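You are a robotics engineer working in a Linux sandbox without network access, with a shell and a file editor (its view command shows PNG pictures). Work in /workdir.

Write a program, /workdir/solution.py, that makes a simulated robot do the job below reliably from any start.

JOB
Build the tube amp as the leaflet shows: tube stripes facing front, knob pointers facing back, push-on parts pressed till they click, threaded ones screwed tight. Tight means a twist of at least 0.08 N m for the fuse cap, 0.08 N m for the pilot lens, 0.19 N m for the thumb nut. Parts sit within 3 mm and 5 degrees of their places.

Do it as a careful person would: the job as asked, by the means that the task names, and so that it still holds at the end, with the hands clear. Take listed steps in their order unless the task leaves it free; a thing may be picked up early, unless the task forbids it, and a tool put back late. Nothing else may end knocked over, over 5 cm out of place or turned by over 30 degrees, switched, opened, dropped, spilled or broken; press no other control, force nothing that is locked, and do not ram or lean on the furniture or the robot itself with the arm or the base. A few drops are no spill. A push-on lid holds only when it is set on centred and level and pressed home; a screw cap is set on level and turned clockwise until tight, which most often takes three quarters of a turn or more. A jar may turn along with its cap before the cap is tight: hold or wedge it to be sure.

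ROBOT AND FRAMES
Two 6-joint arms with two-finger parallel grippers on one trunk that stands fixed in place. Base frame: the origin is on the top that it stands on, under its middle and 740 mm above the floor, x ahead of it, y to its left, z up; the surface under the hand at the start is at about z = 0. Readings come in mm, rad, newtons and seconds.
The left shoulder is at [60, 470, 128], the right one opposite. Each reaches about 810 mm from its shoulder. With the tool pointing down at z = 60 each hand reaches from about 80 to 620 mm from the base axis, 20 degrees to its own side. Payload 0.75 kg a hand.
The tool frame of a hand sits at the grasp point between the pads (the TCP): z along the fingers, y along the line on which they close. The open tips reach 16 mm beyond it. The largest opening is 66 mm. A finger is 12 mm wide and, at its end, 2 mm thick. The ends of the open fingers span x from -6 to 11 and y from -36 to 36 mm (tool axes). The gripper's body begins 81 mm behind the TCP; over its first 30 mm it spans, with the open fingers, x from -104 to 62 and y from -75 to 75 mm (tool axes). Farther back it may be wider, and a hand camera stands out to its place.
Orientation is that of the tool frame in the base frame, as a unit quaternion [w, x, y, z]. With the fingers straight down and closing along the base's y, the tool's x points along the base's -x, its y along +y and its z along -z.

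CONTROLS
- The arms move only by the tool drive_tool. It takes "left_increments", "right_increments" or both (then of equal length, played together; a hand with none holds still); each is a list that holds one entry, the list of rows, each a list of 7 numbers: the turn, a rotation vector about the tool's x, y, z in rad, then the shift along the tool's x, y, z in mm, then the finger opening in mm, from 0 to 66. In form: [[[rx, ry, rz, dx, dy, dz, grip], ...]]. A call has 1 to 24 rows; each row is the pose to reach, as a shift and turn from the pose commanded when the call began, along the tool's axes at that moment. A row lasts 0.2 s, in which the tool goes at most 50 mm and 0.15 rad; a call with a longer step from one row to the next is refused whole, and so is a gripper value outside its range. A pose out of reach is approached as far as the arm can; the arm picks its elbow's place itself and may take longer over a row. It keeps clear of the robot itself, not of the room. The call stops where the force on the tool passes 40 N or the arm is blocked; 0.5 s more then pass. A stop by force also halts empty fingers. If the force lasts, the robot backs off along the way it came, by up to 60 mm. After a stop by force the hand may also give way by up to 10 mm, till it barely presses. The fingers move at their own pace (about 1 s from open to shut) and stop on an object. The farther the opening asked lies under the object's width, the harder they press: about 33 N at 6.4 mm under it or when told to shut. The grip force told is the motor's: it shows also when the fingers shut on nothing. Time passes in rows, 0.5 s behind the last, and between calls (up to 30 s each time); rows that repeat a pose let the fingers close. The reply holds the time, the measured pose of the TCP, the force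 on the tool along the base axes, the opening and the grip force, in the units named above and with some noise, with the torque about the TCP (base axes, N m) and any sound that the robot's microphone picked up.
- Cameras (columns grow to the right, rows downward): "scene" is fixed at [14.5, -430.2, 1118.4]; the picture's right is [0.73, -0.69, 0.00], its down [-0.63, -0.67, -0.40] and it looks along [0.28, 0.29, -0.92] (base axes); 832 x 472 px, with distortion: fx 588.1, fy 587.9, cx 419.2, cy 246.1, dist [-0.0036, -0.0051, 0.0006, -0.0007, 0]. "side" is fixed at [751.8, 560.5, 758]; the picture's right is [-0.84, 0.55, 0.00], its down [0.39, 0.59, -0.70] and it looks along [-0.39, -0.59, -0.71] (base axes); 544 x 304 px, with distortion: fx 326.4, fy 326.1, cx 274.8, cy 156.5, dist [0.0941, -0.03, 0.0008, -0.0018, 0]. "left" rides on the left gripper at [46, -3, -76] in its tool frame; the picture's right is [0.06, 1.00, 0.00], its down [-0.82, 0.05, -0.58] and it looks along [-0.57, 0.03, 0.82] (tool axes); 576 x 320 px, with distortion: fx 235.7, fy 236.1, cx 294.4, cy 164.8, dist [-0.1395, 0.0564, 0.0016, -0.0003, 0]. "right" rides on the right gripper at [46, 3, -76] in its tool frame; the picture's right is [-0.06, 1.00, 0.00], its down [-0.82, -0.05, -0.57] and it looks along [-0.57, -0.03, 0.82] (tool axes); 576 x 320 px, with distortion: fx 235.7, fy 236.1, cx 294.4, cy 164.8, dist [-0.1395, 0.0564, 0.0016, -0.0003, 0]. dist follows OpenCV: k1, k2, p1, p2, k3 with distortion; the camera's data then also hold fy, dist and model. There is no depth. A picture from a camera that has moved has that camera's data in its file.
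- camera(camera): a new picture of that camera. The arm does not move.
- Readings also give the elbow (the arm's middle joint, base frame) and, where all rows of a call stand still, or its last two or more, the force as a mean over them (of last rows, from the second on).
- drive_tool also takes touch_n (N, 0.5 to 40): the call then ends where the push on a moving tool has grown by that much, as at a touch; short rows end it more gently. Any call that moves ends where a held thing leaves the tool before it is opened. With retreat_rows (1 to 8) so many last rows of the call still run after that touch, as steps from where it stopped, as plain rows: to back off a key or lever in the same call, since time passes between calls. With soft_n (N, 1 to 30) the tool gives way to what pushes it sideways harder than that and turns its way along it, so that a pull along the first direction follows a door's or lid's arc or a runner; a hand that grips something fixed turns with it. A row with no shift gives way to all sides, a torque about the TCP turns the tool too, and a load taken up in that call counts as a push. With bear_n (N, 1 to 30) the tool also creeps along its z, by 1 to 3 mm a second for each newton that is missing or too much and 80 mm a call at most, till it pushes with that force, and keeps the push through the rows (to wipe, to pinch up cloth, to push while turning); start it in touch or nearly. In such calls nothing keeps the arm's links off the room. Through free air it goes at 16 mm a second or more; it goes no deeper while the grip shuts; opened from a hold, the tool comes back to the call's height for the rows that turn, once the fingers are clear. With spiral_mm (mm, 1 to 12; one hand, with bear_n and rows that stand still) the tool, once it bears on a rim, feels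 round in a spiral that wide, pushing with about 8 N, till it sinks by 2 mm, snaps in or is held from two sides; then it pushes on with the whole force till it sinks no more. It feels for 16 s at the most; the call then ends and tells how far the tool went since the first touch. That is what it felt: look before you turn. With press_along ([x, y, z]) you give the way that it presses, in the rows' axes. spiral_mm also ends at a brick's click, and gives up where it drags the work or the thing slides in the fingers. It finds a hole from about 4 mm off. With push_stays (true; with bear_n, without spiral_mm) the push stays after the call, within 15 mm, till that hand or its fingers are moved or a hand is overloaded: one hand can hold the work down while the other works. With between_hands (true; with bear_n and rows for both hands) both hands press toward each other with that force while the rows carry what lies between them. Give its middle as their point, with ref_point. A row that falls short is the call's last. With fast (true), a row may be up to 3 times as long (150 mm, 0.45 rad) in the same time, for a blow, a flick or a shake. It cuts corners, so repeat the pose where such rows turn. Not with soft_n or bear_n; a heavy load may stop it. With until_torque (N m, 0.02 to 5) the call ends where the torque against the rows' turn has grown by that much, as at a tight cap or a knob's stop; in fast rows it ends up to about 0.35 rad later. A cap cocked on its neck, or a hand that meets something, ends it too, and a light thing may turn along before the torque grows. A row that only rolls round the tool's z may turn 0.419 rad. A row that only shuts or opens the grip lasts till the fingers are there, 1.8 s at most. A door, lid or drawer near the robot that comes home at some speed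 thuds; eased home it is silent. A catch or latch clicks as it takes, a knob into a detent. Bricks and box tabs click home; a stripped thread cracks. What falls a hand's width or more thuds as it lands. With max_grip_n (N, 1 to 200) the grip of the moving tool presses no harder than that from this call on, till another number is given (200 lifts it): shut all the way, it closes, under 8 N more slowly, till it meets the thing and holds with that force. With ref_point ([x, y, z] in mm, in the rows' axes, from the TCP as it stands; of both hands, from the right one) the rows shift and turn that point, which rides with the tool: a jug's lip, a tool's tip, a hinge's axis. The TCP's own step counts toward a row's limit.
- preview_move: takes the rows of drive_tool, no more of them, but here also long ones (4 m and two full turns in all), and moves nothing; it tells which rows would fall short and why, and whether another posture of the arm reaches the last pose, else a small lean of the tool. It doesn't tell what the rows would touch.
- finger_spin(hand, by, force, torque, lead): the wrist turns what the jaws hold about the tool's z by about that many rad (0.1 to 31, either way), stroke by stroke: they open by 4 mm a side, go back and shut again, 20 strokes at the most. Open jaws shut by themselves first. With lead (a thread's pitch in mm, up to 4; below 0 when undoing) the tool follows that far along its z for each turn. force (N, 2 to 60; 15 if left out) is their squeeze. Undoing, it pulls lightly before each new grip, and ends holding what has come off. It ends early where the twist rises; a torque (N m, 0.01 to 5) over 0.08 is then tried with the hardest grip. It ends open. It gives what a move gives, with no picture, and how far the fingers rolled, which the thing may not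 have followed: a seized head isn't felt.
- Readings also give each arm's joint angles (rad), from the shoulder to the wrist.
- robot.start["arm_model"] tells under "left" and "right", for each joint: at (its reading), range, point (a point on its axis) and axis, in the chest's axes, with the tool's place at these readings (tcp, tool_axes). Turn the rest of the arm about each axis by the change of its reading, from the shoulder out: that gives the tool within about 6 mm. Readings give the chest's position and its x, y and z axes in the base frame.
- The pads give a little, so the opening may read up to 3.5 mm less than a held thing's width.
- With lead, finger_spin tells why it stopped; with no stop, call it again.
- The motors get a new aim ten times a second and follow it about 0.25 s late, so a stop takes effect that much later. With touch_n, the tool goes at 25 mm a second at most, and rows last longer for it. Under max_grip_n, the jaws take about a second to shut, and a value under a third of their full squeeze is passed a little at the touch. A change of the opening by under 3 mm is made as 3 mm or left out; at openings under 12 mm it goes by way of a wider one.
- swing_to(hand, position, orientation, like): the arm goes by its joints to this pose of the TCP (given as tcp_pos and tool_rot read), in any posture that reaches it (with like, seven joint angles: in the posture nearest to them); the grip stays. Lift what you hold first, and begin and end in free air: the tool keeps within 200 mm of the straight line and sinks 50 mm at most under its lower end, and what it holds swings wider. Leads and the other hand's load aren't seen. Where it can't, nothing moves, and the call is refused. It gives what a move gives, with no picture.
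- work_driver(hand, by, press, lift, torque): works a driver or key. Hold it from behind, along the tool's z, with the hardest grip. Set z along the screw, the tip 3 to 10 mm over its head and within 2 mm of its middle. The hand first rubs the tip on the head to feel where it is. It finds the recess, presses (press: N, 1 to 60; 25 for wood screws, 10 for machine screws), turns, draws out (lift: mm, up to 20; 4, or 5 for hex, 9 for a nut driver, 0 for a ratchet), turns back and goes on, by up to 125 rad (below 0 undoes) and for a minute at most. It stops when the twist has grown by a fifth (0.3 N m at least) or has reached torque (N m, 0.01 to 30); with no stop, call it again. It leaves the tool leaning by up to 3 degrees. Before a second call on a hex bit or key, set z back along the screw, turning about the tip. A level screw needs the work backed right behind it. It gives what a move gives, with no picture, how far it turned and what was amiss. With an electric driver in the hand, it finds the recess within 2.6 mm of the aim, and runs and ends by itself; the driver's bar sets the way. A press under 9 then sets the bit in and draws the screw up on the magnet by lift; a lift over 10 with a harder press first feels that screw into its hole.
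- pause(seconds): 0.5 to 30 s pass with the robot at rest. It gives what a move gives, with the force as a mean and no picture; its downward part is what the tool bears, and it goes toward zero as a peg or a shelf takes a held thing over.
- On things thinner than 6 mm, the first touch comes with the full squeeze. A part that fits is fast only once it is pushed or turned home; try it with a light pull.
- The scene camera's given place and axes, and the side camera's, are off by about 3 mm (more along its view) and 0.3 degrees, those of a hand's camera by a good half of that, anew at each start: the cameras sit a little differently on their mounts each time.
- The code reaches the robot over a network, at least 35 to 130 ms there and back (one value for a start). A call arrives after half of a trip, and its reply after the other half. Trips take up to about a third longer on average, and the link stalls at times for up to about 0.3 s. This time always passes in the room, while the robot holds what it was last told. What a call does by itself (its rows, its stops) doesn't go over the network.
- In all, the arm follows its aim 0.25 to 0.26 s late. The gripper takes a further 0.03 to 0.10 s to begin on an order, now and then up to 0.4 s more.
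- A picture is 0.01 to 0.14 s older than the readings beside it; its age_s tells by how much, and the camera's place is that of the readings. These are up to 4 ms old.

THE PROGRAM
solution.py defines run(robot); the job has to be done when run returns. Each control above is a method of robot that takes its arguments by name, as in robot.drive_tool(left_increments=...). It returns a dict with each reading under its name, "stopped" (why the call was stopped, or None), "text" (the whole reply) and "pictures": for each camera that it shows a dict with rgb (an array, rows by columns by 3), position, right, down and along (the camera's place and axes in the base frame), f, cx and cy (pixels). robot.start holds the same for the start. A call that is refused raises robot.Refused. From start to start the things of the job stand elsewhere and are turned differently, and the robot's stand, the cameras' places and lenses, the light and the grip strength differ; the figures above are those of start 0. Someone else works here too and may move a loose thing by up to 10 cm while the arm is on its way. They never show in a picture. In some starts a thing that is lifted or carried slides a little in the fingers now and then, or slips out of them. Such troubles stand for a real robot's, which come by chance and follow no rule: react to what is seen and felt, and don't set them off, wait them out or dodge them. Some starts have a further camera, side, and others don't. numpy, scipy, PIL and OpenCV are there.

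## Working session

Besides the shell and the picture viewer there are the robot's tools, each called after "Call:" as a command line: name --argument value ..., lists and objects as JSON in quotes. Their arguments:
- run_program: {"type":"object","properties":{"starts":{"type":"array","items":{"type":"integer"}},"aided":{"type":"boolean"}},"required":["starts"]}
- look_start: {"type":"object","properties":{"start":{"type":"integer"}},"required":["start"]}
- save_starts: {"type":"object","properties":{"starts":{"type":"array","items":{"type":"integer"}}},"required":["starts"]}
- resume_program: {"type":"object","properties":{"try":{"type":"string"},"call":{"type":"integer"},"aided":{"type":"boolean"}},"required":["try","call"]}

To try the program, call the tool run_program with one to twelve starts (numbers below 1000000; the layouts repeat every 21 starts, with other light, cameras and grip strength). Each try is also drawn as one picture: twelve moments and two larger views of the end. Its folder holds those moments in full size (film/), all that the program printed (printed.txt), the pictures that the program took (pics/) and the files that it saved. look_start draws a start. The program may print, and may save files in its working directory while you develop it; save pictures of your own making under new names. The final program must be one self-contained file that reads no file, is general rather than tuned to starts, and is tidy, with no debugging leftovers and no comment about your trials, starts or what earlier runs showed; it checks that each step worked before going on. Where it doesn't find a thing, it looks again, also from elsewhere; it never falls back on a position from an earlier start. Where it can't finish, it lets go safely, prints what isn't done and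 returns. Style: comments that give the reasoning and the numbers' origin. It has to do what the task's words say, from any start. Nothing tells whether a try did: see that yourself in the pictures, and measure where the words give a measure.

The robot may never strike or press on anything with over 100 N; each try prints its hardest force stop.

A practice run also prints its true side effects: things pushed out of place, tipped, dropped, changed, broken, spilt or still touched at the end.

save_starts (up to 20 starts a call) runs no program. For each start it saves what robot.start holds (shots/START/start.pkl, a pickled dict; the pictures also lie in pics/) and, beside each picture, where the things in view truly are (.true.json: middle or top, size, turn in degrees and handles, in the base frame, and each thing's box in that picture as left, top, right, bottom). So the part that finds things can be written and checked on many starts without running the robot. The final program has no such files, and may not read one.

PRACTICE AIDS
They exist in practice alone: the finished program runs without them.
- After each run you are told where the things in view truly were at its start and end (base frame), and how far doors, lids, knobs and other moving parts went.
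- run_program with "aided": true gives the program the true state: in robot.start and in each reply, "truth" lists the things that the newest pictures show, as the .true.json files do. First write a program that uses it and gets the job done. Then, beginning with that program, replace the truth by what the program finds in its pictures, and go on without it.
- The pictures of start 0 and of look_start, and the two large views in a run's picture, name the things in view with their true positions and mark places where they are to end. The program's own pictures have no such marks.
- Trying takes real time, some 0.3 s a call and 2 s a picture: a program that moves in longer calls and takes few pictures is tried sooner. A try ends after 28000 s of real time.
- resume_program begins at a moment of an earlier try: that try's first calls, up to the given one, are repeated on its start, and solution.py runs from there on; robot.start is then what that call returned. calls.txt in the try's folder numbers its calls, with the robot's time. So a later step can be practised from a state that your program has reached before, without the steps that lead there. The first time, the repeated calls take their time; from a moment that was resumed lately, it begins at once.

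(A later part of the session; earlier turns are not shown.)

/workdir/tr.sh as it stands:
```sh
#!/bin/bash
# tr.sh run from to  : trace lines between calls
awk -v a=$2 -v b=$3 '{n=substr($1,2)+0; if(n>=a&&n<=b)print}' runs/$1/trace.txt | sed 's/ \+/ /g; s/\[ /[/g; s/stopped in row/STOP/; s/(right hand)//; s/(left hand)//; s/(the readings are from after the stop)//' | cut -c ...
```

Call:
run_program --starts '[212,202,199,209,193,194,196,197]' --aided true

```text
start 212: the program ran to its end; ended at 2832 s after 1294 calls; force stops 0; side effects: none; picture: runs/043_start212/film.png
truly, at the start (base frame, mm): amp chassis middle [325.0, -75.0, 90.0], turned -90.0 degrees; tube guard middle [340.0, -455.0, 24.0], turned 0.0 degrees; small tube middle [244.0, 307.0, 38.0], turned -90.0 degrees; tube shield middle [418.0, 159.0, 23.0], turned -138.0 degrees; small tube middle [244.0, 245.0, 38.0], turned -90.0 degrees; tube shield middle [352.0, 297.0, 23.0], turned -177.0 degrees; small tube middle [244.0, 183.0, 38.0], turned -90.0 degrees; tube shield middle [352.0, 151.0, 23.0], turned -123.0 degrees; power tube middle [308.0, 245.0, 56.0], turned -65.0 degrees; power tube middle [242.0, 126.0, 15.0], turned 91.0 degrees; rectifier tube middle [308.0, 307.0, 52.0], turned -75.0 degrees; filter capacitor middle [428.0, 249.0, 22.0], turned -120.0 degrees; filter capacitor middle [429.0, 324.0, 22.0], turned -155.0 degrees; amp knob middle [247.0, -314.0, 17.0], turned -143.0 degrees; amp knob middle [305.0, -327.0, 17.0], turned -60.0 degrees; amp knob middle [365.0, -327.0, 17.0], turned -20.0 degrees
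truly, at the end (base frame, mm): amp chassis middle [325.0, -75.0, 90.0], turned -90.0 degrees; tube guard middle [325.0, -74.0, 164.0], turned 90.0 degrees; small tube middle [265.0, -63.0, 86.0], turned 173.0 degrees; tube shield middle [265.0, 29.0, 87.0], turned -156.0 degrees; small tube middle [265.0, -17.0, 86.0], turned -125.0 degrees; tube shield middle [265.0, -63.0, 87.0], turned 148.0 degrees; small tube middle [265.0, 29.0, 86.0], turned -113.0 degrees; tube shield middle [265.0, -17.0, 87.0], turned -83.0 degrees; power tube middle [325.0, -17.0, 103.0], turned -88.0 degrees; power tube middle [325.0, -75.0, 103.0], turned -90.0 degrees; rectifier tube middle [325.0, -133.0, 99.0], turned -89.0 degrees; filter capacitor middle [399.0, -104.0, 94.0], turned 144.0 degrees; filter capacitor middle [399.0, -46.0, 94.0], turned 72.0 degrees; amp knob middle [253.0, -109.0, 68.0], turned -89.0 degrees; amp knob middle [253.0, -187.0, 68.0], turned -92.0 degrees; amp knob middle [253.0, -148.0, 68.0], turned -91.0 degrees
[468] Trouble: the knob has not gone home.
['18@1293'] 20 cpu 284 wall 3182

start 202: the program ran to its end; ended at 2524 s after 1150 calls; force stops 0; side effects: none; picture: runs/043_start202/film.png
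truly, at the start (base frame, mm): amp chassis middle [325.0, -75.0, 90.0], turned -90.0 degrees; tube guard middle [340.0, -455.0, 24.0], turned 0.0 degrees; small tube middle [244.0, 307.0, 38.0], turned -90.0 degrees; tube shield middle [388.0, 326.0, 23.0], turned 80.0 degrees; small tube middle [244.0, 245.0, 38.0], turned -90.0 degrees; tube shield middle [372.0, 245.0, 39.0], turned -90.0 degrees; small tube middle [244.0, 183.0, 38.0], turned -90.0 degrees; tube shield middle [380.0, 139.0, 22.0], turned -123.0 degrees; power tube middle [308.0, 245.0, 56.0], turned -65.0 degrees; power tube middle [308.0, 183.0, 56.0], turned -125.0 degrees; rectifier tube middle [308.0, 307.0, 52.0], turned -75.0 degrees; filter capacitor middle [459.0, 283.0, 22.0], turned -77.0 degrees; filter capacitor middle [460.0, 150.0, 22.0], turned -18.0 degrees; amp knob middle [245.0, -327.0, 17.0], turned -140.0 degrees; amp knob middle [305.0, -327.0, 17.0], turned -60.0 degrees; amp knob middle [355.0, -338.0, 17.0], turned 104.0 degrees
truly, at the end (base frame, mm): amp chassis middle [325.0, -75.0, 90.0], turned -90.0 degrees; tube guard middle [324.0, -76.0, 164.0], turned -90.0 degrees; small tube middle [265.0, 30.0, 86.0], turned -45.0 degrees; tube shield middle [265.0, -17.0, 87.0], turned 173.0 degrees; small tube middle [265.0, -17.0, 86.0], turned -18.0 degrees; tube shield middle [265.0, 29.0, 87.0], turned -157.0 degrees; small tube middle [265.0, -62.0, 86.0], turned 14.0 degrees; tube shield middle [265.0, -63.0, 87.0], turned 110.0 degrees; power tube middle [325.0, -17.0, 103.0], turned -90.0 degrees; power tube middle [325.0, -75.0, 103.0], turned -90.0 degrees; rectifier tube middle [325.0, -133.0, 99.0], turned -93.0 degrees; filter capacitor middle [399.0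, -104.0, 94.0], turned -19.0 degrees; filter capacitor middle [399.0, -46.0, 94.0], turned 75.0 degrees; amp knob middle [253.0, -109.0, 68.0], turned -90.0 degrees; amp knob middle [253.0, -187.0, 68.0], turned -89.0 degrees; amp knob middle [253.0, -148.0, 68.0], turned -91.0 degrees
['18@1147'] 20 cpu 236 wall 3311

start 199: the program ran to its end; ended at 2739 s after 1220 calls; force stops 0; side effects: none; picture: runs/043_start199/film.png
truly, at the start (base frame, mm): amp chassis middle [295.0, -51.0, 90.0], turned 9.0 degrees; tube guard middle [340.0, -455.0, 24.0], turned 0.0 degrees; small tube middle [244.0, 307.0, 38.0], turned -90.0 degrees; tube shield middle [372.0, 307.0, 39.0], turned -90.0 degrees; small tube middle [244.0, 245.0, 38.0], turned -90.0 degrees; tube shield middle [481.0, 441.0, 15.0], turned 72.0 degrees; small tube middle [244.0, 183.0, 38.0], turned -90.0 degrees; tube shield middle [418.0, 157.0, 23.0], turned 164.0 degrees; power tube middle [308.0, 245.0, 56.0], turned -65.0 degrees; power tube middle [308.0, 183.0, 56.0], turned -125.0 degrees; rectifier tube middle [308.0, 307.0, 52.0], turned -75.0 degrees; filter capacitor middle [355.0, 236.0, 22.0], turned 166.0 degrees; filter capacitor middle [522.0, 114.0, 14.0], turned 145.0 degrees; amp knob middle [229.0, -311.0, 17.0], turned 32.0 degrees; amp knob middle [305.0, -327.0, 17.0], turned -60.0 degrees; amp knob middle [365.0, -327.0, 17.0], turned -20.0 degrees
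truly, at the end (base frame, mm): amp chassis middle [295.0, -51.0, 90.0], turned 9.0 degrees; tube guard middle [296.0, -50.0, 164.0], turned -171.0 degrees; small tube middle [246.0, -118.0, 86.0], turned 100.0 degrees; tube shield middle [292.0, -112.0, 87.0], turned -57.0 degrees; small tube middle [201.0, -125.0, 86.0], turned 120.0 degrees; tube shield middle [247.0, -118.0, 87.0], turned 121.0 degrees; small tube middle [292.0, -112.0, 86.0], turned -162.0 degrees; tube shield middle [201.0, -125.0, 87.0], turned -130.0 degrees; power tube middle [238.0, -59.0, 103.0], turned 6.0 degrees; power tube middle [295.0, -51.0, 103.0], turned 10.0 degrees; rectifier tube middle [353.0, -42.0, 99.0], turned 7.0 degrees; filter capacitor middle [256.0, 18.0, 94.0], turned -2.0 degrees; filter capacitor middle [313.0, 27.0, 94.0], turned 161.0 degrees; amp knob middle [417.0, -105.0, 68.0], turned 9.0 degrees; amp knob middle [339.0, -117.0, 68.0], turned 9.0 degrees; amp knob middle [378.0, -111.0, 68.0], turned 9.0 degrees
['18@1218'] 20 cpu 234 wall 3413

start 209: the program ran to its end; ended at 3079 s after 1505 calls; force stops 0; side effects: none; picture: runs/043_start209/film.png
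truly, at the start (base frame, mm): amp chassis middle [286.0, -33.0, 90.0], turned 14.0 degrees; tube guard middle [340.0, -405.0, 24.0], turned 0.0 degrees; small tube middle [229.0, 360.0, 38.0], turned -90.0 degrees; tube shield middle [378.0, 515.0, 15.0], turned 75.0 degrees; small tube middle [229.0, 298.0, 38.0], turned -90.0 degrees; tube shield middle [352.0, 237.0, 23.0], turned -113.0 degrees; small tube middle [229.0, 236.0, 38.0], turned -90.0 degrees; tube shield middle [419.0, 313.0, 23.0], turned -174.0 degrees; power tube middle [293.0, 298.0, 56.0], turned -65.0 degrees; power tube middle [293.0, 236.0, 56.0], turned -125.0 degrees; rectifier tube middle [293.0, 360.0, 52.0], turned -75.0 degrees; filter capacitor middle [366.0, 142.0, 14.0], turned 41.0 degrees; filter capacitor middle [423.0, 393.0, 22.0], turned -56.0 degrees; amp knob middle [245.0, -277.0, 17.0], turned -140.0 degrees; amp knob middle [305.0, -277.0, 17.0], turned -60.0 degrees; amp knob middle [365.0, -277.0, 17.0], turned -20.0 degrees
truly, at the end (base frame, mm): amp chassis middle [286.0, -34.0, 90.0], turned 14.0 degrees; tube guard middle [286.0, -34.0, 164.0], turned -166.0 degrees; small tube middle [199.0, -118.0, 86.0], turned -14.0 degrees; tube shield middle [244.0, -106.0, 87.0], turned 16.0 degrees; small tube middle [289.0, -95.0, 86.0], turned 160.0 degrees; tube shield middle [289.0, -95.0, 87.0], turned 105.0 degrees; small tube middle [244.0, -106.0, 86.0], turned 164.0 degrees; tube shield middle [200.0, -118.0, 87.0], turned -180.0 degrees; power tube middle [286.0, -34.0, 103.0], turned 12.0 degrees; power tube middle [229.0, -48.0, 103.0], turned 9.0 degrees; rectifier tube middle [342.0, -19.0, 99.0], turned 17.0 degrees; filter capacitor middle [295.0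, 45.0, 94.0], turned 36.0 degrees; filter capacitor middle [239.0, 31.0, 94.0], turned 82.0 degrees; amp knob middle [336.0, -95.0, 68.0], turned 16.0 degrees; amp knob middle [374.0, -85.0, 68.0], turned 14.0 degrees; amp knob middle [412.0, -76.0, 68.0], turned 14.0 degrees
[857] Trouble: the power tube faces the wrong way.
[906] Trouble: the power tube faces the wrong way.
[994] Trouble: the power tube faces the wrong way.
[1040] Trouble: the power tube faces the wrong way.
['18@1503'] 20 cpu 296 wall 3718

start 193: the program ran to its end; ended at 2702 s after 1231 calls; force stops 0; side effects: none; picture: runs/043_start193/film.png
truly, at the start (base frame, mm): amp chassis middle [304.0, -70.0, 90.0], turned -85.0 degrees; tube guard middle [343.0, -455.0, 24.0], turned 1.0 degrees; small tube middle [233.0, 313.0, 38.0], turned -92.0 degrees; tube shield middle [361.0, 307.0, 39.0], turned -92.0 degrees; small tube middle [231.0, 251.0, 38.0], turned -92.0 degrees; tube shield middle [376.0, 247.0, 23.0], turned 32.0 degrees; small tube middle [228.0, 189.0, 38.0], turned -92.0 degrees; tube shield middle [356.0, 183.0, 39.0], turned -92.0 degrees; power tube middle [295.0, 248.0, 56.0], turned -67.0 degrees; power tube middle [292.0, 186.0, 56.0], turned -127.0 degrees; rectifier tube middle [306.0, 463.0, 15.0], turned 103.0 degrees; filter capacitor middle [415.0, 327.0, 22.0], turned 141.0 degrees; filter capacitor middle [421.0, 212.0, 46.0], turned -92.0 degrees; amp knob middle [246.0, -329.0, 17.0], turned -139.0 degrees; amp knob middle [306.0, -327.0, 17.0], turned -59.0 degrees; amp knob middle [366.0, -326.0, 17.0], turned -19.0 degrees
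truly, at the end (base frame, mm): amp chassis middle [304.0, -70.0, 90.0], turned -85.0 degrees; tube guard middle [304.0, -70.0, 164.0], turned -84.0 degrees; small tube middle [239.0, -18.0, 86.0], turned 158.0 degrees; tube shield middle [243.0, -63.0, 87.0], turned -131.0 degrees; small tube middle [235.0, 28.0, 86.0], turned -14.0 degrees; tube shield middle [235.0, 28.0, 87.0], turned 70.0 degrees; small tube middle [243.0, -63.0, 86.0], turned 168.0 degrees; tube shield middle [239.0, -18.0, 87.0], turned -31.0 degrees; power tube middle [299.0, -12.0, 103.0], turned -85.0 degrees; power tube middle [304.0, -70.0, 103.0], turned -84.0 degrees; rectifier tube middle [310.0, -127.0, 99.0], turned -85.0 degrees; filter capacitor middle [375.0, -34.0, 94.0], turned 73.0 degrees; filter capacitor middle [381.0, -92.0, 94.0], turned 3.0 degrees; amp knob middle [239.0, -149.0, 68.0], turned -86.0 degrees; amp knob middle [236.0, -110.0, 68.0], turned -88.0 degrees; amp knob middle [243.0, -188.0, 68.0], turned -84.0 degrees
['18@1229'] 20 cpu 265 wall 3216

start 194: the program ran to its end; ended at 3112 s after 1398 calls; force stops 1, the hardest at 42 N; side effects: none; picture: runs/043_start194/film.png
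truly, at the start (base frame, mm): amp chassis middle [300.0, -33.0, 90.0], turned -15.0 degrees; tube guard middle [330.0, -447.0, 24.0], turned -2.0 degrees; small tube middle [244.0, 307.0, 38.0], turned -90.0 degrees; tube shield middle [432.0, 234.0, 23.0], turned 95.0 degrees; small tube middle [244.0, 245.0, 38.0], turned -90.0 degrees; tube shield middle [372.0, 245.0, 39.0], turned -90.0 degrees; small tube middle [244.0, 183.0, 38.0], turned -90.0 degrees; tube shield middle [372.0, 183.0, 39.0], turned -90.0 degrees; power tube middle [308.0, 245.0, 56.0], turned -65.0 degrees; power tube middle [308.0, 183.0, 56.0], turned -125.0 degrees; rectifier tube middle [308.0, 307.0, 52.0], turned -75.0 degrees; filter capacitor middle [425.0, 415.0, 14.0], turned -85.0 degrees; filter capacitor middle [486.0, 190.0, 19.0], turned 55.0 degrees; amp knob middle [240.0, -316.0, 17.0], turned -142.0 degrees; amp knob middle [300.0, -318.0, 17.0], turned -62.0 degrees; amp knob middle [360.0, -320.0, 17.0], turned -22.0 degrees
truly, at the end (base frame, mm): amp chassis middle [299.0, -33.0, 90.0], turned -15.0 degrees; tube guard middle [300.0, -33.0, 164.0], turned -15.0 degrees; small tube middle [228.0, -76.0, 86.0], turned -166.0 degrees; tube shield middle [272.0, -88.0, 87.0], turned -176.0 degrees; small tube middle [272.0, -88.0, 86.0], turned -143.0 degrees; tube shield middle [228.0, -76.0, 87.0], turned 14.0 degrees; small tube middle [183.0, -64.0, 86.0], turned -76.0 degrees; tube shield middle [183.0, -64.0, 87.0], turned 134.0 degrees; power tube middle [243.0, -18.0, 103.0], turned -14.0 degrees; power tube middle [299.0, -33.0, 103.0], turned -13.0 degrees; rectifier tube middle [355.0, -48.0, 99.0], turned -16.0 degrees; filter capacitor middle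 [291.0, 46.0, 94.0], turned -170.0 degrees; filter capacitor middle [347.0, 31.0, 94.0], turned 131.0 degrees; amp knob middle [314.0, -112.0, 68.0], turned -14.0 degrees; amp knob middle [389.0, -132.0, 68.0], turned -13.0 degrees; amp knob middle [351.0, -122.0, 68.0], turned -14.0 degrees
[568] Trouble: the shield has levered another part out.
[646] Trouble: the shield has levered another part out.
[971] Trouble: the rectifier faces the wrong way.
[985] Trouble: the rectifier does not show under the hand.
['18@1396'] 20 cpu 269 wall 3643

start 196: the program ran to its end; ended at 3903 s after 1891 calls; force stops 6, the hardest at 48 N; side effects: none; picture: runs/043_start196/film.png
truly, at the start (base frame, mm): amp chassis middle [341.0, -55.0, 90.0], turned 179.0 degrees; tube guard middle [340.0, -455.0, 24.0], turned 0.0 degrees; small tube middle [230.0, 309.0, 38.0], turned -90.0 degrees; tube shield middle [424.0, 266.0, 23.0], turned -159.0 degrees; small tube middle [229.0, 247.0, 38.0], turned -90.0 degrees; tube shield middle [376.0, 227.0, 23.0], turned 26.0 degrees; small tube middle [229.0, 185.0, 38.0], turned -90.0 degrees; tube shield middle [368.0, 163.0, 23.0], turned 45.0 degrees; power tube middle [293.0, 246.0, 56.0], turned -65.0 degrees; power tube middle [293.0, 184.0, 56.0], turned -125.0 degrees; rectifier tube middle [294.0, 308.0, 52.0], turned -75.0 degrees; filter capacitor middle [437.0, 170.0, 22.0], turned 64.0 degrees; filter capacitor middle [421.0, 214.0, 46.0], turned -90.0 degrees; amp knob middle [258.0, -329.0, 17.0], turned -21.0 degrees; amp knob middle [305.0, -327.0, 17.0], turned -60.0 degrees; amp knob middle [365.0, -327.0, 17.0], turned -20.0 degrees
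truly, at the end (base frame, mm): amp chassis middle [341.0, -55.0, 90.0], turned 179.0 degrees; tube guard middle [341.0, -56.0, 164.0], turned 179.0 degrees; small tube middle [400.0, 3.0, 86.0], turned -154.0 degrees; tube shield middle [446.0, 2.0, 87.0], turned -33.0 degrees; small tube middle [446.0, 2.0, 87.0], turned -120.0 degrees; tube shield middle [354.0, 4.0, 87.0], turned 98.0 degrees; small tube middle [355.0, 4.0, 86.0], turned 164.0 degrees; tube shield middle [400.0, 3.0, 87.0], turned 163.0 degrees; power tube middle [399.0, -57.0, 103.0], turned 178.0 degrees; power tube middle [341.0, -55.0, 103.0], turned 179.0 degrees; rectifier tube middle [283.0, -54.0, 99.0], turned 178.0 degrees; filter capacitor middle [368.0, -130.0, 94.0], turned -136.0 degrees; filter capacitor middle [310.0, -129.0, 94.0], turned -115.0 degrees; amp knob middle [270.0, 18.0, 68.0], turned 179.0 degrees; amp knob middle [231.0, 19.0, 68.0], turned 179.0 degrees; amp knob middle [309.0, 17.0, 68.0], turned 178.0 degrees
[323] Trouble: the left arm can't go straight there.
[781] Trouble: the shield has not gone home.
[826] Trouble: the shield has levered another part out.
[908] Trouble: the shield has levered another part out.
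[950] Trouble: the left arm was stopped: stopped in row 3 (left hand): the force on the tool passed its limit at 48 N (the readings are from after the stop)
[976] Trouble: the left arm was stopped: stopped in row 3 (left hand): the force on the tool passed its limit at 40 N (the readings are from after the stop)
[1015] Trouble: the shield has levered another part out.
['18@1889'] 20 cpu 353 wall 4617

start 197: the program ran to its end; ended at 3116 s after 1383 calls; force stops 0; side effects: none; picture: runs/043_start197/film.png
truly, at the start (base frame, mm): amp chassis middle [307.0, -80.0, 90.0], turned -84.0 degrees; tube guard middle [351.0, -466.0, 24.0], turned 2.0 degrees; small tube middle [244.0, 307.0, 38.0], turned -90.0 degrees; tube shield middle [440.0, 323.0, 23.0], turned -79.0 degrees; small tube middle [244.0, 245.0, 38.0], turned -90.0 degrees; tube shield middle [379.0, 288.0, 23.0], turned -47.0 degrees; small tube middle [244.0, 183.0, 38.0], turned -90.0 degrees; tube shield middle [426.0, 161.0, 23.0], turned 75.0 degrees; power tube middle [308.0, 245.0, 56.0], turned -65.0 degrees; power tube middle [308.0, 183.0, 56.0], turned -125.0 degrees; rectifier tube middle [308.0, 307.0, 52.0], turned -75.0 degrees; filter capacitor middle [494.0, 151.0, 14.0], turned 9.0 degrees; filter capacitor middle [457.0, 236.0, 22.0], turned -95.0 degrees; amp knob middle [251.0, -342.0, 17.0], turned -138.0 degrees; amp knob middle [311.0, -339.0, 17.0], turned -58.0 degrees; amp knob middle [371.0, -337.0, 17.0], turned -18.0 degrees
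truly, at the end (base frame, mm): amp chassis middle [306.0, -81.0, 90.0], turned -85.0 degrees; tube guard middle [306.0, -82.0, 164.0], turned 95.0 degrees; small tube middle [241.0, -29.0, 86.0], turned -156.0 degrees; tube shield middle [236.0, 17.0, 87.0], turned 145.0 degrees; small tube middle [237.0, 17.0, 86.0], turned -170.0 degrees; tube shield middle [241.0, -29.0, 87.0], turned -108.0 degrees; small tube middle [245.0, -74.0, 86.0], turned 113.0 degrees; tube shield middle [245.0, -74.0, 87.0], turned 177.0 degrees; power tube middle [306.0, -81.0, 103.0], turned -86.0 degrees; power tube middle [300.0, -23.0, 103.0], turned -85.0 degrees; rectifier tube middle [312.0, -138.0, 99.0], turned -85.0 degrees; filter capacitor middle [377.0, -45.0, 94.0], turned 76.0 degrees; filter capacitor middle [382.0, -102.0, 94.0], turned -56.0 degrees; amp knob middle [238.0, -121.0, 68.0], turned -84.0 degrees; amp knob middle [241.0, -160.0, 68.0], turned -83.0 degrees; amp knob middle [245.0, -199.0, 68.0], turned -84.0 degrees
[256] Trouble: a pilot lens is not where it seemed to be.
['18@1380'] 20 cpu 274 wall 3583
```

```bash
cd /workdir; ./tr.sh 043_start196 740 1075 175 | grep -v "look \|travel\|MATCH\|EXAMINE" | grep -n "" | sed -n 1,400p | grep -i "heard\|TROUBLE\|PLAN\|PRESS\|SEAT\|feel\|STOP" | cut -c1-200
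```

```text
12:[751] l sink>feel_for_hole 2 {'bear_n': 8, 'spiral_mm': 3, 'press_along': [0.76, -0.01, 0.65]} t1594 p[-100.9 -68.9 116.3] w28.5 F[1. 0.1 1. ] Tz0.05/0.06 the left tool went s
16:[754] l push_on>press 11 t1600 p[-103.3 -63.7 115.2] w28.5 F[-1.8 1.9 19.1] Tz-0.15/-0.22 
17:[755] l push_on>press 7 t1602 p[-103.4 -63.5 114.7] w28.5 F[2.9 -3.8 24.4] Tz-0.13/-0.25 heard: pop
18:[756] l push_on>press 5 t1603 p[-102.6 -65.3 113.7] w28.5 F[-0.3 -0.1 23.4] Tz-0.24/-0.10 heard: snap
19:[757] l push_on>press 4 t1605 p[-102.5 -65.3 113.6] w28.6 F[-0.8 0.7 33.8] Tz-0.31/-0.14 
20:[758] l push_on>press 4 t1606 p[-102.4 -67.5 98.9] w28.6 F[4.3 -3.9 34.8] Tz-0.21/-0.21 
21:[759] l press>relax 8 t1608 p[-102.6 -67.2 98.6] w28.5 F[-6. 4.6 -2.4] Tz-0.10/0.18 
22:[759] PRESS False rel[1.5 -3.4 -14.9] tilt2.0 yaw99
26:[762] CHECK_SEATED 0.6 rel[-0.1 0. 0.6] tilt0.0 yaw99 TRUE-est [-0.1 0.8 -0.6] tilt 0/0
27:[762] PLAN_PRESS right tilt 20
28:[767] r press_on_top>move_to 4 t1628 p[-106.5 -61.7 137.1] w16.9 F[12.1 14. 5.8] Tz-0.01/0.03 
29:[768] r press_on_top>settle 2 t1628 p[-104.6 -61.9 141.8] w16.8 F[1.2 1.6 -3.2] Tz0.06/-0.04 
30:[769] r press_on_top>settle 2 t1630 p[-106. -62.1 137.2] w16.8 F[12.4 15.4 3.4] Tz0.05/-0.01 
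31:[770] r press_on_top>settle 2 t1630 p[-105.5 -61.7 139.7] w16.8 F[2.4 2.1 -4.1] Tz-0.01/0.01 
32:[771] r press_on_top>settle 2 t1631 p[-105.5 -61.6 140.4] w16.8 F[2. 2. -5.1] Tz-0.06/0.02 
33:[772] r press_on_top>move_to 3 t1633 p[-105.6 -62. 137.4] w16.8 F[12.8 15.2 2.7] Tz-0.04/0.04 
34:[773] r press_on_top>press 19 t1637 p[-104.8 -60.6 136.5] w16.8 F[-1.5 -0.2 14.4] Tz-0.01/0.00 
35:[774] r press_on_top>press 7 t1639 p[-105. -60.8 136.4] w16.8 F[4.7 5.9 27.9] Tz-0.02/-0.04 
36:[775] r press_on_top>press 7 t1641 p[-104.9 -61. 136.1] w16.8 F[0. -0.3 36.2] Tz-0.06/0.02 
37:[776] r press_on_top>press 4 t1642 p[-105. -60.9 136.9] w16.8 F[1.1 3.8 3.9] Tz-0.07/0.05 STOP 3 : the force on the tool passed its limit at 46 N 
38:[777] r press_on_top>press 7 t1644 p[-105.1 -61.1 136.9] w16.8 F[2.3 2.3 5.4] Tz-0.04/0.02 STOP 5 : the force on the tool passed its limit at 44 N 
39:[778] r press>relax 1 t1644 p[-105.1 -61.6 138.2] w16.8 F[-3.2 -2.7 -1.8] Tz-0.05/0.03 
40:[778] PRESS False 
41:[779] r press_on_top>move_to 3 t1645 p[-105.6 -62.3 153.2] w16.8 F[-8.9 -10.3 -4.4] Tz-0.02/0.00 
42:[780] r press_on_top>set_fingers 1 t1646 p[-105.6 -62.2 155.1] w38.8 F[-8.8 -10.1 -3.7] Tz-0.01/0.01 
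44:[781] CHECK_SEATED 0.6 rel[-0. 0. 0.6] tilt0.1 yaw99 TRUE-est [-0. 0.8 -0.6] tilt 0/0
45:[781] FILL TROUBLE the shield has not gone home
46:[781] PRINT Trouble: the shield has not gone home.
48:[790] SEAT 8 shield
50:[795] PLAN shield left cost 0.7 tilt 30/30 at [-1.2 0. 52.2] to seat stroke 0.3
57:[804] l pick>move_to 12 t1700 p[-104.3 -62.2 181.2] w28.5 F[-11.2 10.7 -4.5] Tz-0.00/0.06 heard: pop
75:[823] l sink>feel_for_hole 2 {'bear_n': 8, 'spiral_mm': 1.5, 'press_along': [0.51, 0.0, 0.86]} t1738 p[-104.8 -62.7 123.7] w28.5 F[11.3 -9.7 14.1] Tz-0.06/-0.06 the left tool 
79:[826] SET_IN TROUBLE the shield has levered another part out
80:[826] FILL TROUBLE the shield has levered another part out
81:[826] PRINT Trouble: the shield has levered another part out.
103:[850] PLAN_PRESS right tilt 20
104:[853] r press_on_top>move_to 5 t1786 p[-101.4 -59.7 136. ] w9.7 F[10.8 15. 6.3] Tz-0.02/0.02 
105:[854] r press_on_top>move_to 4 t1788 p[-103.3 -60.6 135.6] w9.7 F[3.5 6. 11.9] Tz0.06/-0.04 
106:[855] r press_on_top>press 19 t1792 p[-100.2 -60. 133.9] w9.6 F[5.4 11.3 31. ] Tz-0.07/-0.01 heard: snap
107:[856] r press>relax 4 t1794 p[-100. -60. 134.4] w9.6 F[3. 2.9 6.2] Tz0.01/0.02 
108:[856] PRESS True 
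109:[857] r press_on_top>move_to 3 t1795 p[-98.4 -57.9 140.4] w9.6 F[-10.8 -13.2 -3.9] Tz0.02/-0.04 
110:[858] r press_on_top>set_fingers 1 t1796 p[-99.2 -57.5 141.3] w30.6 F[-9.1 -10.2 -1.9] Tz-0.03/0.02 
111:[858] SEAT 8 shield
113:[864] PLAN shield left cost 3.2 tilt 30/60 at [-2.2 0.1 41.2] to seat stroke 0.2
115:[876] PLAN shield left cost 3.3 tilt 30/60 at [-2.2 0.1 41.2] to seat stroke 0.2
130:[894] l sink>feel_for_hole 2 {'bear_n': 8, 'spiral_mm': 1.5, 'press_along': [0.87, 0.0, 0.49]} t1892 p[-106.8 -65.4 167. ] w28.4 F[11.1 -9.7 14.5] Tz0.05/-0.25 the left tool w
141:[905] l sink>feel_for_hole 2 {'bear_n': 8, 'spiral_mm': 2, 'press_along': [0.87, 0.0, 0.48]} t1919 p[-106.3 -64.3 166.7] w28.4 F[11.7 -9.7 15.4] Tz0.11/-0.25 the left tool wen
143:[907] l set_in>move_to 3 t1921 p[-106. -66.3 168.3] w28.4 F[-6.5 1.3 0. ] Tz0.03/0.20 heard: pop
145:[908] SET_IN TROUBLE the shield has levered another part out
146:[908] FILL TROUBLE the shield has levered another part out
147:[908] PRINT Trouble: the shield has levered another part out.
155:[919] PLAN_PRESS right tilt 20
156:[922] r press_on_top>move_to 5 t1952 p[-102.6 -60.4 136.1] w9.3 F[10.8 14.9 5.1] Tz0.02/-0.02 
157:[923] r press_on_top>settle 2 t1953 p[-102.1 -59.9 136.1] w9.3 F[10.3 15.3 4.9] Tz0.01/-0.07 
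158:[924] r press_on_top>move_to 4 t1954 p[-102.5 -60.1 135.8] w9.3 F[8. 11.1 7.6] Tz-0.06/0.02 
159:[925] r press_on_top>press 19 t1959 p[-101.5 -60.2 133.6] w9.3 F[5.8 8.8 30.7] Tz-0.05/-0.03 heard: snap
160:[926] r press>relax 4 t1960 p[-101.6 -59.7 134.4] w9.3 F[5.2 8. 9.4] Tz0.00/-0.06 
161:[926] PRESS True 
162:[927] r press_on_top>move_to 3 t1961 p[-100.5 -57.4 141.2] w9.3 F[-10.6 -13.4 -3.9] Tz-0.04/0.03 
163:[928] r press_on_top>set_fingers 1 t1962 p[-101.1 -58.1 141.2] w31.4 F[3. 4.3 3.4] Tz0.00/-0.01 
164:[928] SEAT 8 shield
166:[934] PLAN shield left cost 3.7 tilt 30/60 at [-2.2 0.2 51.2] to seat stroke 0.0
168:[944] PLAN shield left cost 3.7 tilt 30/60 at [-2.2 0.2 51.2] to seat stroke 0.0
172:[950] l grip>settle 3 t2021 p[-43.2 -201.3 49.5] w38.4 F[-5. 5.5 -1.7] Tz0.03/-0.01 STOP 3 : the force on the tool passed its limit at 48 N 
173:[950] FILL TROUBLE the left arm was stopped: STOP 3 : the force on the tool passed its limit at 48 N ; the commanded pose is now the measured one
174:[950] PRINT Trouble: the left arm was stopped: STOP 3 : the force on the tool passed its limit at 48 N ; the commanded pose is now the measured one.
175:[953] SEAT 8 shield
177:[959] PLAN shield left cost 5.2 tilt 30/60 at [-2.2 0.2 51.2] to seat stroke 0.0
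179:[971] PLAN shield left cost 5.2 tilt 30/60 at [-2.2 0.2 51.2] to seat stroke 0.0
182:[976] l grip>move_to 5 t2092 p[-41.7 -201. 52.5] w38.4 F[-5.5 6.3 -2.4] Tz0.07/-0.02 STOP 3 : the force on the tool passed its limit at 40 N 
183:[976] FILL TROUBLE the left arm was stopped: STOP 3 : the force on the tool passed its limit at 40 N ; the commanded pose is now the measured one
184:[976] PRINT Trouble: the left arm was stopped: STOP 3 : the force on the tool passed its limit at 40 N ; the commanded pose is now the measured one.
185:[979] SEAT 8 shield
187:[985] PLAN shield left cost 0.9 tilt 30/30 at [0.4 1.2 37.8] to seat stroke 0.2
195:[994] l pick>move_to 12 t2127 p[-106.1 -60.3 169.9] w29.1 F[-3.9 7.1 -4.6] Tz0.01/-0.07 heard: pop
216:[1015] SET_IN TROUBLE the shield has levered another part out
217:[1015] FILL TROUBLE the shield has levered another part out
218:[1015] PRINT Trouble: the shield has levered another part out.
235:[1033] l sink>feel_for_hole 2 {'bear_n': 8, 'spiral_mm': 1.5, 'press_along': [0.49, -0.0, 0.87]} t2179 p[-103.8 -59.8 103.7] w28.7 F[-1.6 2.4 1.2] Tz-0.07/-0.02 the left tool 
240:[1039] PLAN_PRESS TROUBLE no arm can press on the small tube
241:[1039] PLAN_PRESS left tilt 20
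242:[1042] l press_on_top>move_to 5 t2202 p[-57. -59.9 132.9] w9.3 F[8.9 -13.3 3.1] Tz-0.00/0.06 
243:[1043] l press_on_top>settle 2 t2203 p[-56.1 -59.8 131.9] w9.3 F[9.9 -15.1 1.5] Tz-0.02/0.00 
244:[1044] l press_on_top>settle 2 t2204 p[-55.4 -61.3 136.4] w9.3 F[9.3 -16.5 2.4] Tz-0.02/0.10 
245:[1045] l press_on_top>move_to 4 t2206 p[-55.9 -61.8 130.4] w9.3 F[-4.3 6.9 -1.2] Tz-0.01/-0.05 
246:[1046] l press_on_top>press 11 t2208 p[-55.4 -61.3 127.1] w9.0 F[-6.5 13. 11.6] Tz-0.03/-0.04 
247:[1047] l press_on_top>press 4 t2210 p[-55.4 -61.4 127. ] w9.1 F[5.5 -8.7 19.4] Tz-0.00/0.04 
248:[1048] l press_on_top>press 7 t2212 p[-55.4 -61.6 126.9] w9.3 F[7.4 -10.8 26.2] Tz-0.09/0.09 
249:[1049] l press_on_top>press 4 t2213 p[-55.3 -61.8 126.9] w9.7 F[-2.6 10.6 21.5] Tz-0.07/-0.08 
250:[1050] l press_on_top>press 4 t2214 p[-55.4 -61.9 127.1] w9.7 F[-1.6 9.1 33.4] Tz-0.13/-0.11 
251:[1051] l press>relax 8 t2217 p[-55.7 -61.1 129. ] w9.3 F[-4.5 8.9 -4.3] Tz0.00/-0.08 
252:[1051] PRESS False 
253:[1052] l press_on_top>move_to 3 t2218 p[-55.5 -61.1 141.7] w9.3 F[-0.8 2.1 -4.7] Tz-0.02/-0.03 
254:[1053] l press_on_top>set_fingers 1 t2219 p[-55.6 -60.7 142.7] w31.4 F[-0.8 2.1 -4.5] Tz-0.01/-0.04 
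255:[1053] PLAN_PRESS left tilt 10
256:[1055] l press_on_top>move_to 6 t2223 p[-10.9 -59.7 131.3] w8.8 F[6.1 -12.2 3.7] Tz0.01/0.04 
257:[1056] l press_on_top>settle 2 t2224 p[-13.1 -59.5 136.2] w8.8 F[-4.3 7.8 -3.9] Tz0.01/-0.03 
258:[1057] l press_on_top>move_to 4 t2225 p[-12.8 -59.2 133.8] w8.8 F[-1.2 1.2 1.9] Tz0.01/0.00 
259:[1058] l press_on_top>press 11 t2228 p[-12. -60.7 127.4] w8.8 F[-1.8 4.6 11.2] Tz-0.01/-0.05 
260:[1059] l press_on_top>press 7 t2230 p[-12. -60.6 127.3] w8.8 F[-4.8 9.2 17.9] Tz-0.00/-0.06 
261:[1060] l press_on_top>press 7 t2232 p[-12.1 -60.5 127.3] w8.8 F[-0.4 0.2 32. ] Tz-0.04/0.01 
262:[1061] l press_on_top>press 4 t2233 p[-12.1 -60.5 127.4] w8.8 F[-4. 6.8 35.2] Tz-0.07/-0.03 
263:[1062] l press_on_top>press 4 t2234 p[-12.2 -60.3 127.3] w9.1 F[3.3 -4.6 4.5] Tz-0.01/0.02 STOP 2 : the force on the tool passed its limit at 46 N 
264:[1063] l press>relax 1 t2235 p[-12.3 -60.3 127.5] w9.1 F[0.7 0.4 -1.8] Tz-0.02/-0.01 
265:[1063] PRESS False 
266:[1064] l press_on_top>move_to 3 t2236 p[-11.8 -59.4 139.6] w8.8 F[-0.9 2.9 -4.9] Tz-0.04/0.00 
267:[1065] l press_on_top>set_fingers 1 t2237 p[-12. -59. 141.] w30.8 F[-0.7 0.6 -4.9] Tz-0.00/-0.03 
268:[1065] PLAN_PRESS TROUBLE no arm can press on the small tube
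269:[1065] PLAN_PRESS left tilt 20
270:[1067] l press_on_top>move_to 7 t2242 p[-55. -61. 140.2] w9.6 F[0.8 -2.1 4.3] Tz0.02/0.04 
271:[1068] l press_on_top>settle 2 t2243 p[-56.6 -60.5 134.9] w9.6 F[-7.9 13.6 -4.1] Tz-0.00/-0.04 
272:[1069] l press_on_top>move_to 3 t2244 p[-56.5 -61.1 130.1] w9.6 F[5.4 -7. 3.1] Tz-0.02/0.07 
273:[1070] l press_on_top>press 11 t2247 p[-54.7 -60.6 126.9] w9.7 F[-1.1 3. 10.7] Tz-0.01/-0.05 
274:[1071] l press_on_top>press 5 t2248 p[-54.7 -60.7 126.9] w9.6 F[-2.1 3.3 13.3] Tz0.03/-0.09 
275:[1072] l press_on_top>press 7 t2250 p[-54.7 -60.8 126.8] w9.6 F[2. -3.5 23.8] Tz-0.05/0.08 
276:[1073] l press_on_top>press 4 t2252 p[-54.7 -60.8 126.8] w9.6 F[-7. 12.7 22.7] Tz0.00/-0.06 
277:[1074] l press_on_top>press 4 t2253 p[-54.7 -60.8 126.7] w9.5 F[-1.3 4.7 38.4] Tz-0.05/0.03 
278:[1075] l press>relax 8 t2255 p[-54.4 -60.4 128.4] w9.6 F[-6.6 11.4 -3.6] Tz0.02/-0.06 
279:[1075] PRESS False 
```

```bash
cd /workdir && ./tr.sh 043_start209 800 1135 200 | grep  "heard\|TROUBLE\|PLAN\|PRESS\|SEAT\|feel\|STOP\|SIGHT\|READ_MARK\|SET_IN\|INSPECT" | cut -c1-170
```

```text
[821] INSPECT power tube@[308. 245. 70.] ax[0. 0. 100.] TRUE-est [-2.2 -1. -0.1] tilt 0/0 yaw 2
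[821] PLAN power tube left cost 0.2 tilt 15/15 at [-0.4 -0.5 55.6] to seat stroke 0.9
[824] SIGHT True 0.67 moved [-1.4 0.2 0. -0.2 -0.8 -0.1] TRUE-est [-2. -1.2 -0.1] tilt 0/1 yaw 2
[832] SIGHT True 0.63 moved [-1.1 -0.1 0.2 -0.3 -1.6 -0.2] TRUE-est [-0.4 -1.1 -0.5] tilt 1/1 yaw 2
[834] SIGHT True 0.61 moved [-0. -0.4 0.3 -0. -0.5 -0.4] TRUE-est [-0.8 -0.8 0.1] tilt 0/0 yaw 3
[843] SET_IN rel[-1. -0.3 0.9] tilt0.2 yaw-0
[845] l push_on>press 4 t1730 p[-60.5 -1.3 118.7] w27.0 F[0.7 -6.3 19.4] Tz0.03/-0.02 heard: snap
[846] PRESS True rel[-1.5 -0.2 -0. ] tilt0.1 yaw-0
[849] SIGHT False 0.49 moved [0. 0. 0. 0. 0. 0.] rel[0. 0. 0.] tilt0.0 yaw-0 TRUE-est [-0.5 -0.9 -0.5] tilt 0/0 yaw 3
[849] CHECK_SEATED None rel[0. 0. 0.] tilt0.0 yaw-0 TRUE-est [-0.5 -0.9 -0.5] tilt 0/0 yaw 3
[857] READ_MARK 4.0 rel[-0.5 0. -0.1] tilt0.8 yaw4 TRUE-est [-0.6 -1. -0.4] tilt 0/1 yaw -1
[857] FILL TROUBLE the power tube faces the wrong way
[866] INSPECT power tube@[244. -39. 117.] ax[0. 0. 100.] TRUE-est [-0.7 -1.4 -0.2] tilt 0/0 yaw 0
[866] SEAT 13 power tube
[874] INSPECT power tube@[243. -38. 116.] ax[-0. -0. 100.] TRUE-est [-0.3 -2.1 0.7] tilt 0/0 yaw 1
[874] PLAN power tube right cost 0.2 tilt 15/15 at [-0.6 -0.2 41.6] to seat stroke 1.4
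[877] SIGHT True 0.53 moved [3.1 -4.2 0.1 7. 3.3 0.4] TRUE-est [-4. -3. 0.7] tilt 0/3 yaw 1
[881] r pick>move_to 5 t1820 p[-57.1 0. 127.1] w30.5 F[-1.1 -2.8 -7.2] Tz-0.00/-0.03 heard: pop
[883] SIGHT True 0.72 moved [-1. 1.1 0.1 -3.5 -2.4 1.8] TRUE-est [-1.7 -1.4 0. ] tilt 1/0 yaw 0
[885] SIGHT True 0.72 moved [-0.1 0.9 -3.1 -1. -0.1 0.5] TRUE-est [-1.4 -1.1 -0.1] tilt 1/1 yaw 4
[894] SET_IN rel[-0.5 0.6 0.9] tilt0.2 yaw0
[895] r push_on>press 7 t1836 p[-56.8 1.6 105.6] w30.5 F[-3.4 -0.5 18.5] Tz-0.02/-0.03 heard: snap
[896] PRESS True rel[-0. 1.4 -0.1] tilt0.3 yaw0
[899] SIGHT True 0.57 moved [4.1 -4.3 6.1 3.8 3.8 -5.7] rel[0.1 0. -0.8] tilt0.3 yaw0 TRUE-est [-0.7 -0.8 0.3] tilt 0/0 yaw 4
[899] CHECK_SEATED -0.8 rel[0.1 0. -0.8] tilt0.3 yaw0 TRUE-est [-0.7 -0.8 0.3] tilt 0/0 yaw 4
[906] READ_MARK 4.3 rel[-0.3 0.2 0. ] tilt0.6 yaw4 TRUE-est [-0.7 -1.2 -0.5] tilt 0/1 yaw -0
[906] FILL TROUBLE the power tube faces the wrong way
[914] INSPECT power tube@[244. -38. 116.] ax[0. 0. 100.] TRUE-est [-0.5 -1.8 0.1] tilt 0/0 yaw 0
[914] SEAT 13 power tube
[919] INSPECT power tube@[243. -38. 116.] ax[-0. 0. 100.] TRUE-est [0.2 -2. 0.8] tilt 0/0 yaw -0
[919] PLAN power tube right cost 0.2 tilt 15/15 at [-0.6 -0.2 67.6] to seat stroke 1.6
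[922] SIGHT True 0.62 moved [3.8 -3.3 0.1 5.6 4.1 0.1] TRUE-est [-0.6 -1.1 0.5] tilt 0/0 yaw -0
[926] r pick>move_to 5 t1911 p[-61.5 -0.3 155.5] w26.7 F[-1.5 -0.5 -6.1] Tz0.02/-0.02 heard: pop
[928] SIGHT True 0.70 moved [1.1 -1.4 -2.4 1.2 1.1 0.4] TRUE-est [-1. -0.9 0.9] tilt 2/1 yaw -2
[930] SIGHT True 0.66 moved [0.5 -0.9 2.8 0.7 0.5 0.4] TRUE-est [-0.5 -0.9 0.5] tilt 1/1 yaw -5
[938] SET_IN rel[-0.3 1. 0.4] tilt0.4 yaw0
[939] r push_on>press 7 t1927 p[-59.9 0.4 133. ] w26.7 F[2.7 7.3 21.7] Tz-0.08/0.04 heard: snap
[940] PRESS True rel[-1.2 1.1 -0.8] tilt0.3 yaw-0
[943] SIGHT True 0.63 moved [0.5 -0.4 2.3 -0.1 0.1 -2.6] rel[0.1 -0. -0.8] tilt0.1 yaw-0 TRUE-est [-0.6 -0.9 0.3] tilt 0/0 yaw -5
[943] CHECK_SEATED -0.8 rel[0.1 -0. -0.8] tilt0.1 yaw-0 TRUE-est [-0.6 -0.9 0.3] tilt 0/0 yaw -5
[948] READ_MARK -3.3 rel[-0.3 0.1 0.1] tilt0.7 yaw-3 TRUE-est [-0.7 -0.8 -0.6] tilt 0/1 yaw -2
[948] SEAT 14 power tube
[957] INSPECT power tube@[309. 307. 69.] ax[0. -0. 100.] TRUE-est [-3.5 -0.9 0.2] tilt 0/0 yaw -1
[957] PLAN power tube left cost 0.2 tilt 15/15 at [0.1 0.6 72.4] to seat stroke 1.0
[962] INSPECT rectifier@[310. 369. 65.] ax[0. 0. 100.] TRUE-est [-5.1 -1.3 0.1] tilt 0/0 yaw 1
[962] PLAN power tube left cost 0.2 tilt 15/15 at [-0.1 -0.6 67.6] to seat stroke 1.0
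[965] SIGHT True 0.70 moved [-0. -1.5 0. 1. -0.4 -0.8] TRUE-est [-3.5 -0.7 0.2] tilt 0/0 yaw -1
[972] SIGHT True 0.62 moved [0.2 0.7 -1.5 -0.7 -1.5 0.3] TRUE-est [-0.7 -1.4 -0.5] tilt 2/1 yaw -1
[974] SIGHT True 0.65 moved [-0.1 0.4 -3.9 -0.4 -0.4 0.1] TRUE-est [-0.4 -1.3 -0.1] tilt 0/0 yaw -5
[982] SET_IN rel[-1.1 -0.8 0.4] tilt0.3 yaw-0
[983] l push_on>press 7 t2013 p[-1.2 -0.7 130.9] w27.0 F[0.9 -4.1 22.5] Tz0.13/-0.12 heard: snap
[984] PRESS True rel[-1.3 -0.3 -0.3] tilt0.3 yaw-0
[987] SIGHT True 0.61 moved [2.5 -0.6 1.3 0.6 1. -2.8] rel[0.1 0.2 -1.1] tilt0.8 yaw-0 TRUE-est [0.1 -0.5 0.6] tilt 0/1 yaw -5
[987] CHECK_SEATED -1.1 rel[0.1 0.2 -1.1] tilt0.8 yaw-0 TRUE-est [0.1 -0.5 0.6] tilt 0/1 yaw -5
[994] READ_MARK -5.0 rel[0.1 0.4 -0.1] tilt0.8 yaw-5 TRUE-est [0.2 -0.7 -0.4] tilt 0/1 yaw 0
[994] FILL TROUBLE the power tube faces the wrong way
[1002] INSPECT power tube@[300. -25. 116.] ax[-0. 0. 100.] TRUE-est [0.1 -1.2 0.3] tilt 0/0 yaw -0
[1002] SEAT 14 power tube
[1006] INSPECT power tube@[300. -26. 118.] ax[0. -0. 100.] TRUE-est [0.1 -0.3 -1.2] tilt 0/0 yaw -2
[1006] PLAN power tube left cost 0.2 tilt 15/15 at [0.4 0.5 46.4] to seat stroke 0.5
[1011] SIGHT True 0.60 moved [4.4 -2.4 -0. 3.9 7.7 0.6] TRUE-est [-2. -4.4 -0.7] tilt 0/3 yaw -2
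[1018] l pick>move_to 5 t2092 p[3.1 4.1 131.9] w27.3 F[-0.8 1. -4.5] Tz0.00/0.04 heard: pop
[1020] SIGHT True 0.67 moved [-1.4 0.2 1.6 -1.9 -4.3 0.8] TRUE-est [-2.1 -2.6 -1.8] tilt 0/3 yaw 0
[1022] SIGHT True 0.68 moved [1.8 -0.9 3.2 -0.3 -0.3 -1.1] TRUE-est [-0.8 -2.8 -1.1] tilt 2/0 yaw -5
[1028] SET_IN rel[-0.7 0.4 1.9] tilt0.2 yaw0
[1029] l push_on>press 7 t2105 p[1.9 3.3 109.6] w27.3 F[-5.6 8.9 18.6] Tz0.02/0.01 heard: snap
[1030] PRESS True rel[-0.4 1.5 1.5] tilt0.3 yaw-0
[1033] SIGHT True 0.58 moved [3.5 -1.4 -1.1 2.7 5.4 -2.8] rel[0.1 -0.1 0.6] tilt0.5 yaw-0 TRUE-est [0.2 -1.4 -1.1] tilt 0/1 yaw -5
[1033] CHECK_SEATED 0.6 rel[0.1 -0.1 0.6] tilt0.5 yaw-0 TRUE-est [0.2 -1.4 -1.1] tilt 0/1 yaw -5
[1040] READ_MARK -5.2 rel[0.1 0.2 -0.5] tilt0.3 yaw-5 TRUE-est [0.2 -0.9 -0. ] tilt 0/0 yaw 0
[1040] FILL TROUBLE the power tube faces the wrong way
[1049] INSPECT power tube@[300. -24. 116.] ax[-0. -0. 100.] TRUE-est [0.5 -1.8 0.4] tilt 0/0 yaw 0
[1049] SEAT 14 power tube
[1054] INSPECT power tube@[300. -25. 117.] ax[0. -0. 100.] TRUE-est [-0.2 -1. -0.4] tilt 0/0 yaw 0
[1054] PLAN power tube right cost 0.2 tilt 15/15 at [0.6 -0.2 55.6] to seat stroke 0.3
[1057] SIGHT True 0.69 moved [1.1 2.5 -0. -1.6 0.8 -2. ] TRUE-est [0. -1.1 -0.2] tilt 0/2 yaw -0
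[1062] r pick>move_to 5 t2180 p[1.8 -2.9 138.5] w27.0 F[-0.6 -0.9 -7.1] Tz0.04/0.02 heard: pop
[1064] SIGHT True 0.68 moved [-0.2 -0.3 1.1 -0.4 -0.3 0. ] TRUE-est [-1.5 -1. 1.1] tilt 0/1 yaw -0
[1066] SIGHT True 0.71 moved [0.1 -0.1 -2.4 -0.4 -0.1 0.5] TRUE-est [-0.9 -1. 1.1] tilt 0/0 yaw -2
[1073] SET_IN rel[0.8 -0. -0. ] tilt0.3 yaw0
[1074] r push_on>press 7 t2195 p[2.8 -0.8 119.2] w27.0 F[-3.4 -6.9 15.7] Tz0.05/0.01 heard: snap
[1075] PRESS True rel[0.4 -0.1 -0.9] tilt0.2 yaw0
[1078] SIGHT True 0.70 moved [0.6 2.5 -0.4 -0.5 0.3 -4.3] rel[0. -0. -0.3] tilt0.1 yaw0 TRUE-est [0.2 -1. -0.2] tilt 0/0 yaw -2
[1078] CHECK_SEATED -0.3 rel[0. -0. -0.3] tilt0.1 yaw0 TRUE-est [0.2 -1. -0.2] tilt 0/0 yaw -2
[1083] READ_MARK -2.7 rel[0. 0.1 -0.3] tilt0.0 yaw-3 TRUE-est [0.2 -1.1 -0.2] tilt 0/0 yaw 1
[1083] SEAT 15 rectifier
[1089] INSPECT rectifier@[309. 369. 66.] ax[-0. -0. 100.] TRUE-est [-3. -0.7 -0.8] tilt 0/0 yaw 1
[1089] PLAN rectifier left cost 0.2 tilt 15/15 at [0.6 -0.3 59.6] to seat stroke 0.2
[1091] SIGHT True 0.56 moved [5.9 -1.3 0. 1.9 7.6 0.2] TRUE-est [-3. -0.9 -0.8] tilt 0/1 yaw 1
[1098] SIGHT True 0.53 moved [-0.2 0.6 0.1 -0.3 -0.4 -2.8] TRUE-est [0.7 -0.2 -4.6] tilt 1/1 yaw 0
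[1100] SIGHT True 0.54 moved [0.2 0.3 -2.4 0.4 -0.1 -2.3] TRUE-est [0.7 -0.5 -3.4] tilt 0/0 yaw 3
[1106] l sink>feel_for_hole 2 {'bear_n': 8, 'spiral_mm': 1.5, 'press_along': [0.26, -0.0, 0.96]} t2275 p[59.3 -2.2 128.9] w27.0 F[-1.4 8.7 9.3] Tz0.12/0.04 the left tool 
[1108] SET_IN rel[0.1 -2.6 3.2] tilt0.6 yaw0
[1109] l push_on>press 11 t2280 p[58.3 -1. 126.7] w27.0 F[0.3 8. 25.6] Tz0.03/-0.06 heard: snap
[1110] PRESS True rel[-1.3 -0.4 2.1] tilt0.3 yaw0
[1113] SIGHT True 0.62 moved [0.2 2.6 -3.4 -0.4 0.1 -3.6] rel[0. -0. -0.5] tilt0.2 yaw-0 TRUE-est [-0.2 0. 0. ] tilt 0/0 yaw 3
[1113] CHECK_SEATED -0.5 rel[0. -0. -0.5] tilt0.2 yaw-0 TRUE-est [-0.2 0. 0. ] tilt 0/0 yaw 3
[1120] READ_MARK 2.6 rel[-0. -0.1 -0.2] tilt0.5 yaw3 TRUE-est [-0.2 0.4 -0.3] tilt 0/0 yaw 0
[1120] SEAT 16 guard
[1126] INSPECT guard@[353. -396. 28.] ax[0. 0. 100.] TRUE-est [2.5 -0.4 0.2] tilt 0/0 yaw 0
[1126] PLAN guard right cost 0.1 tilt 0/0 at [-0. 0. 6.5] to seat stroke 3.1
[1129] SIGHT True 0.85 moved [-0.1 0. -0.1 0.4 0.2 0. ] TRUE-est [2.1 -0.6 0.2] tilt 0/0 yaw 0
```

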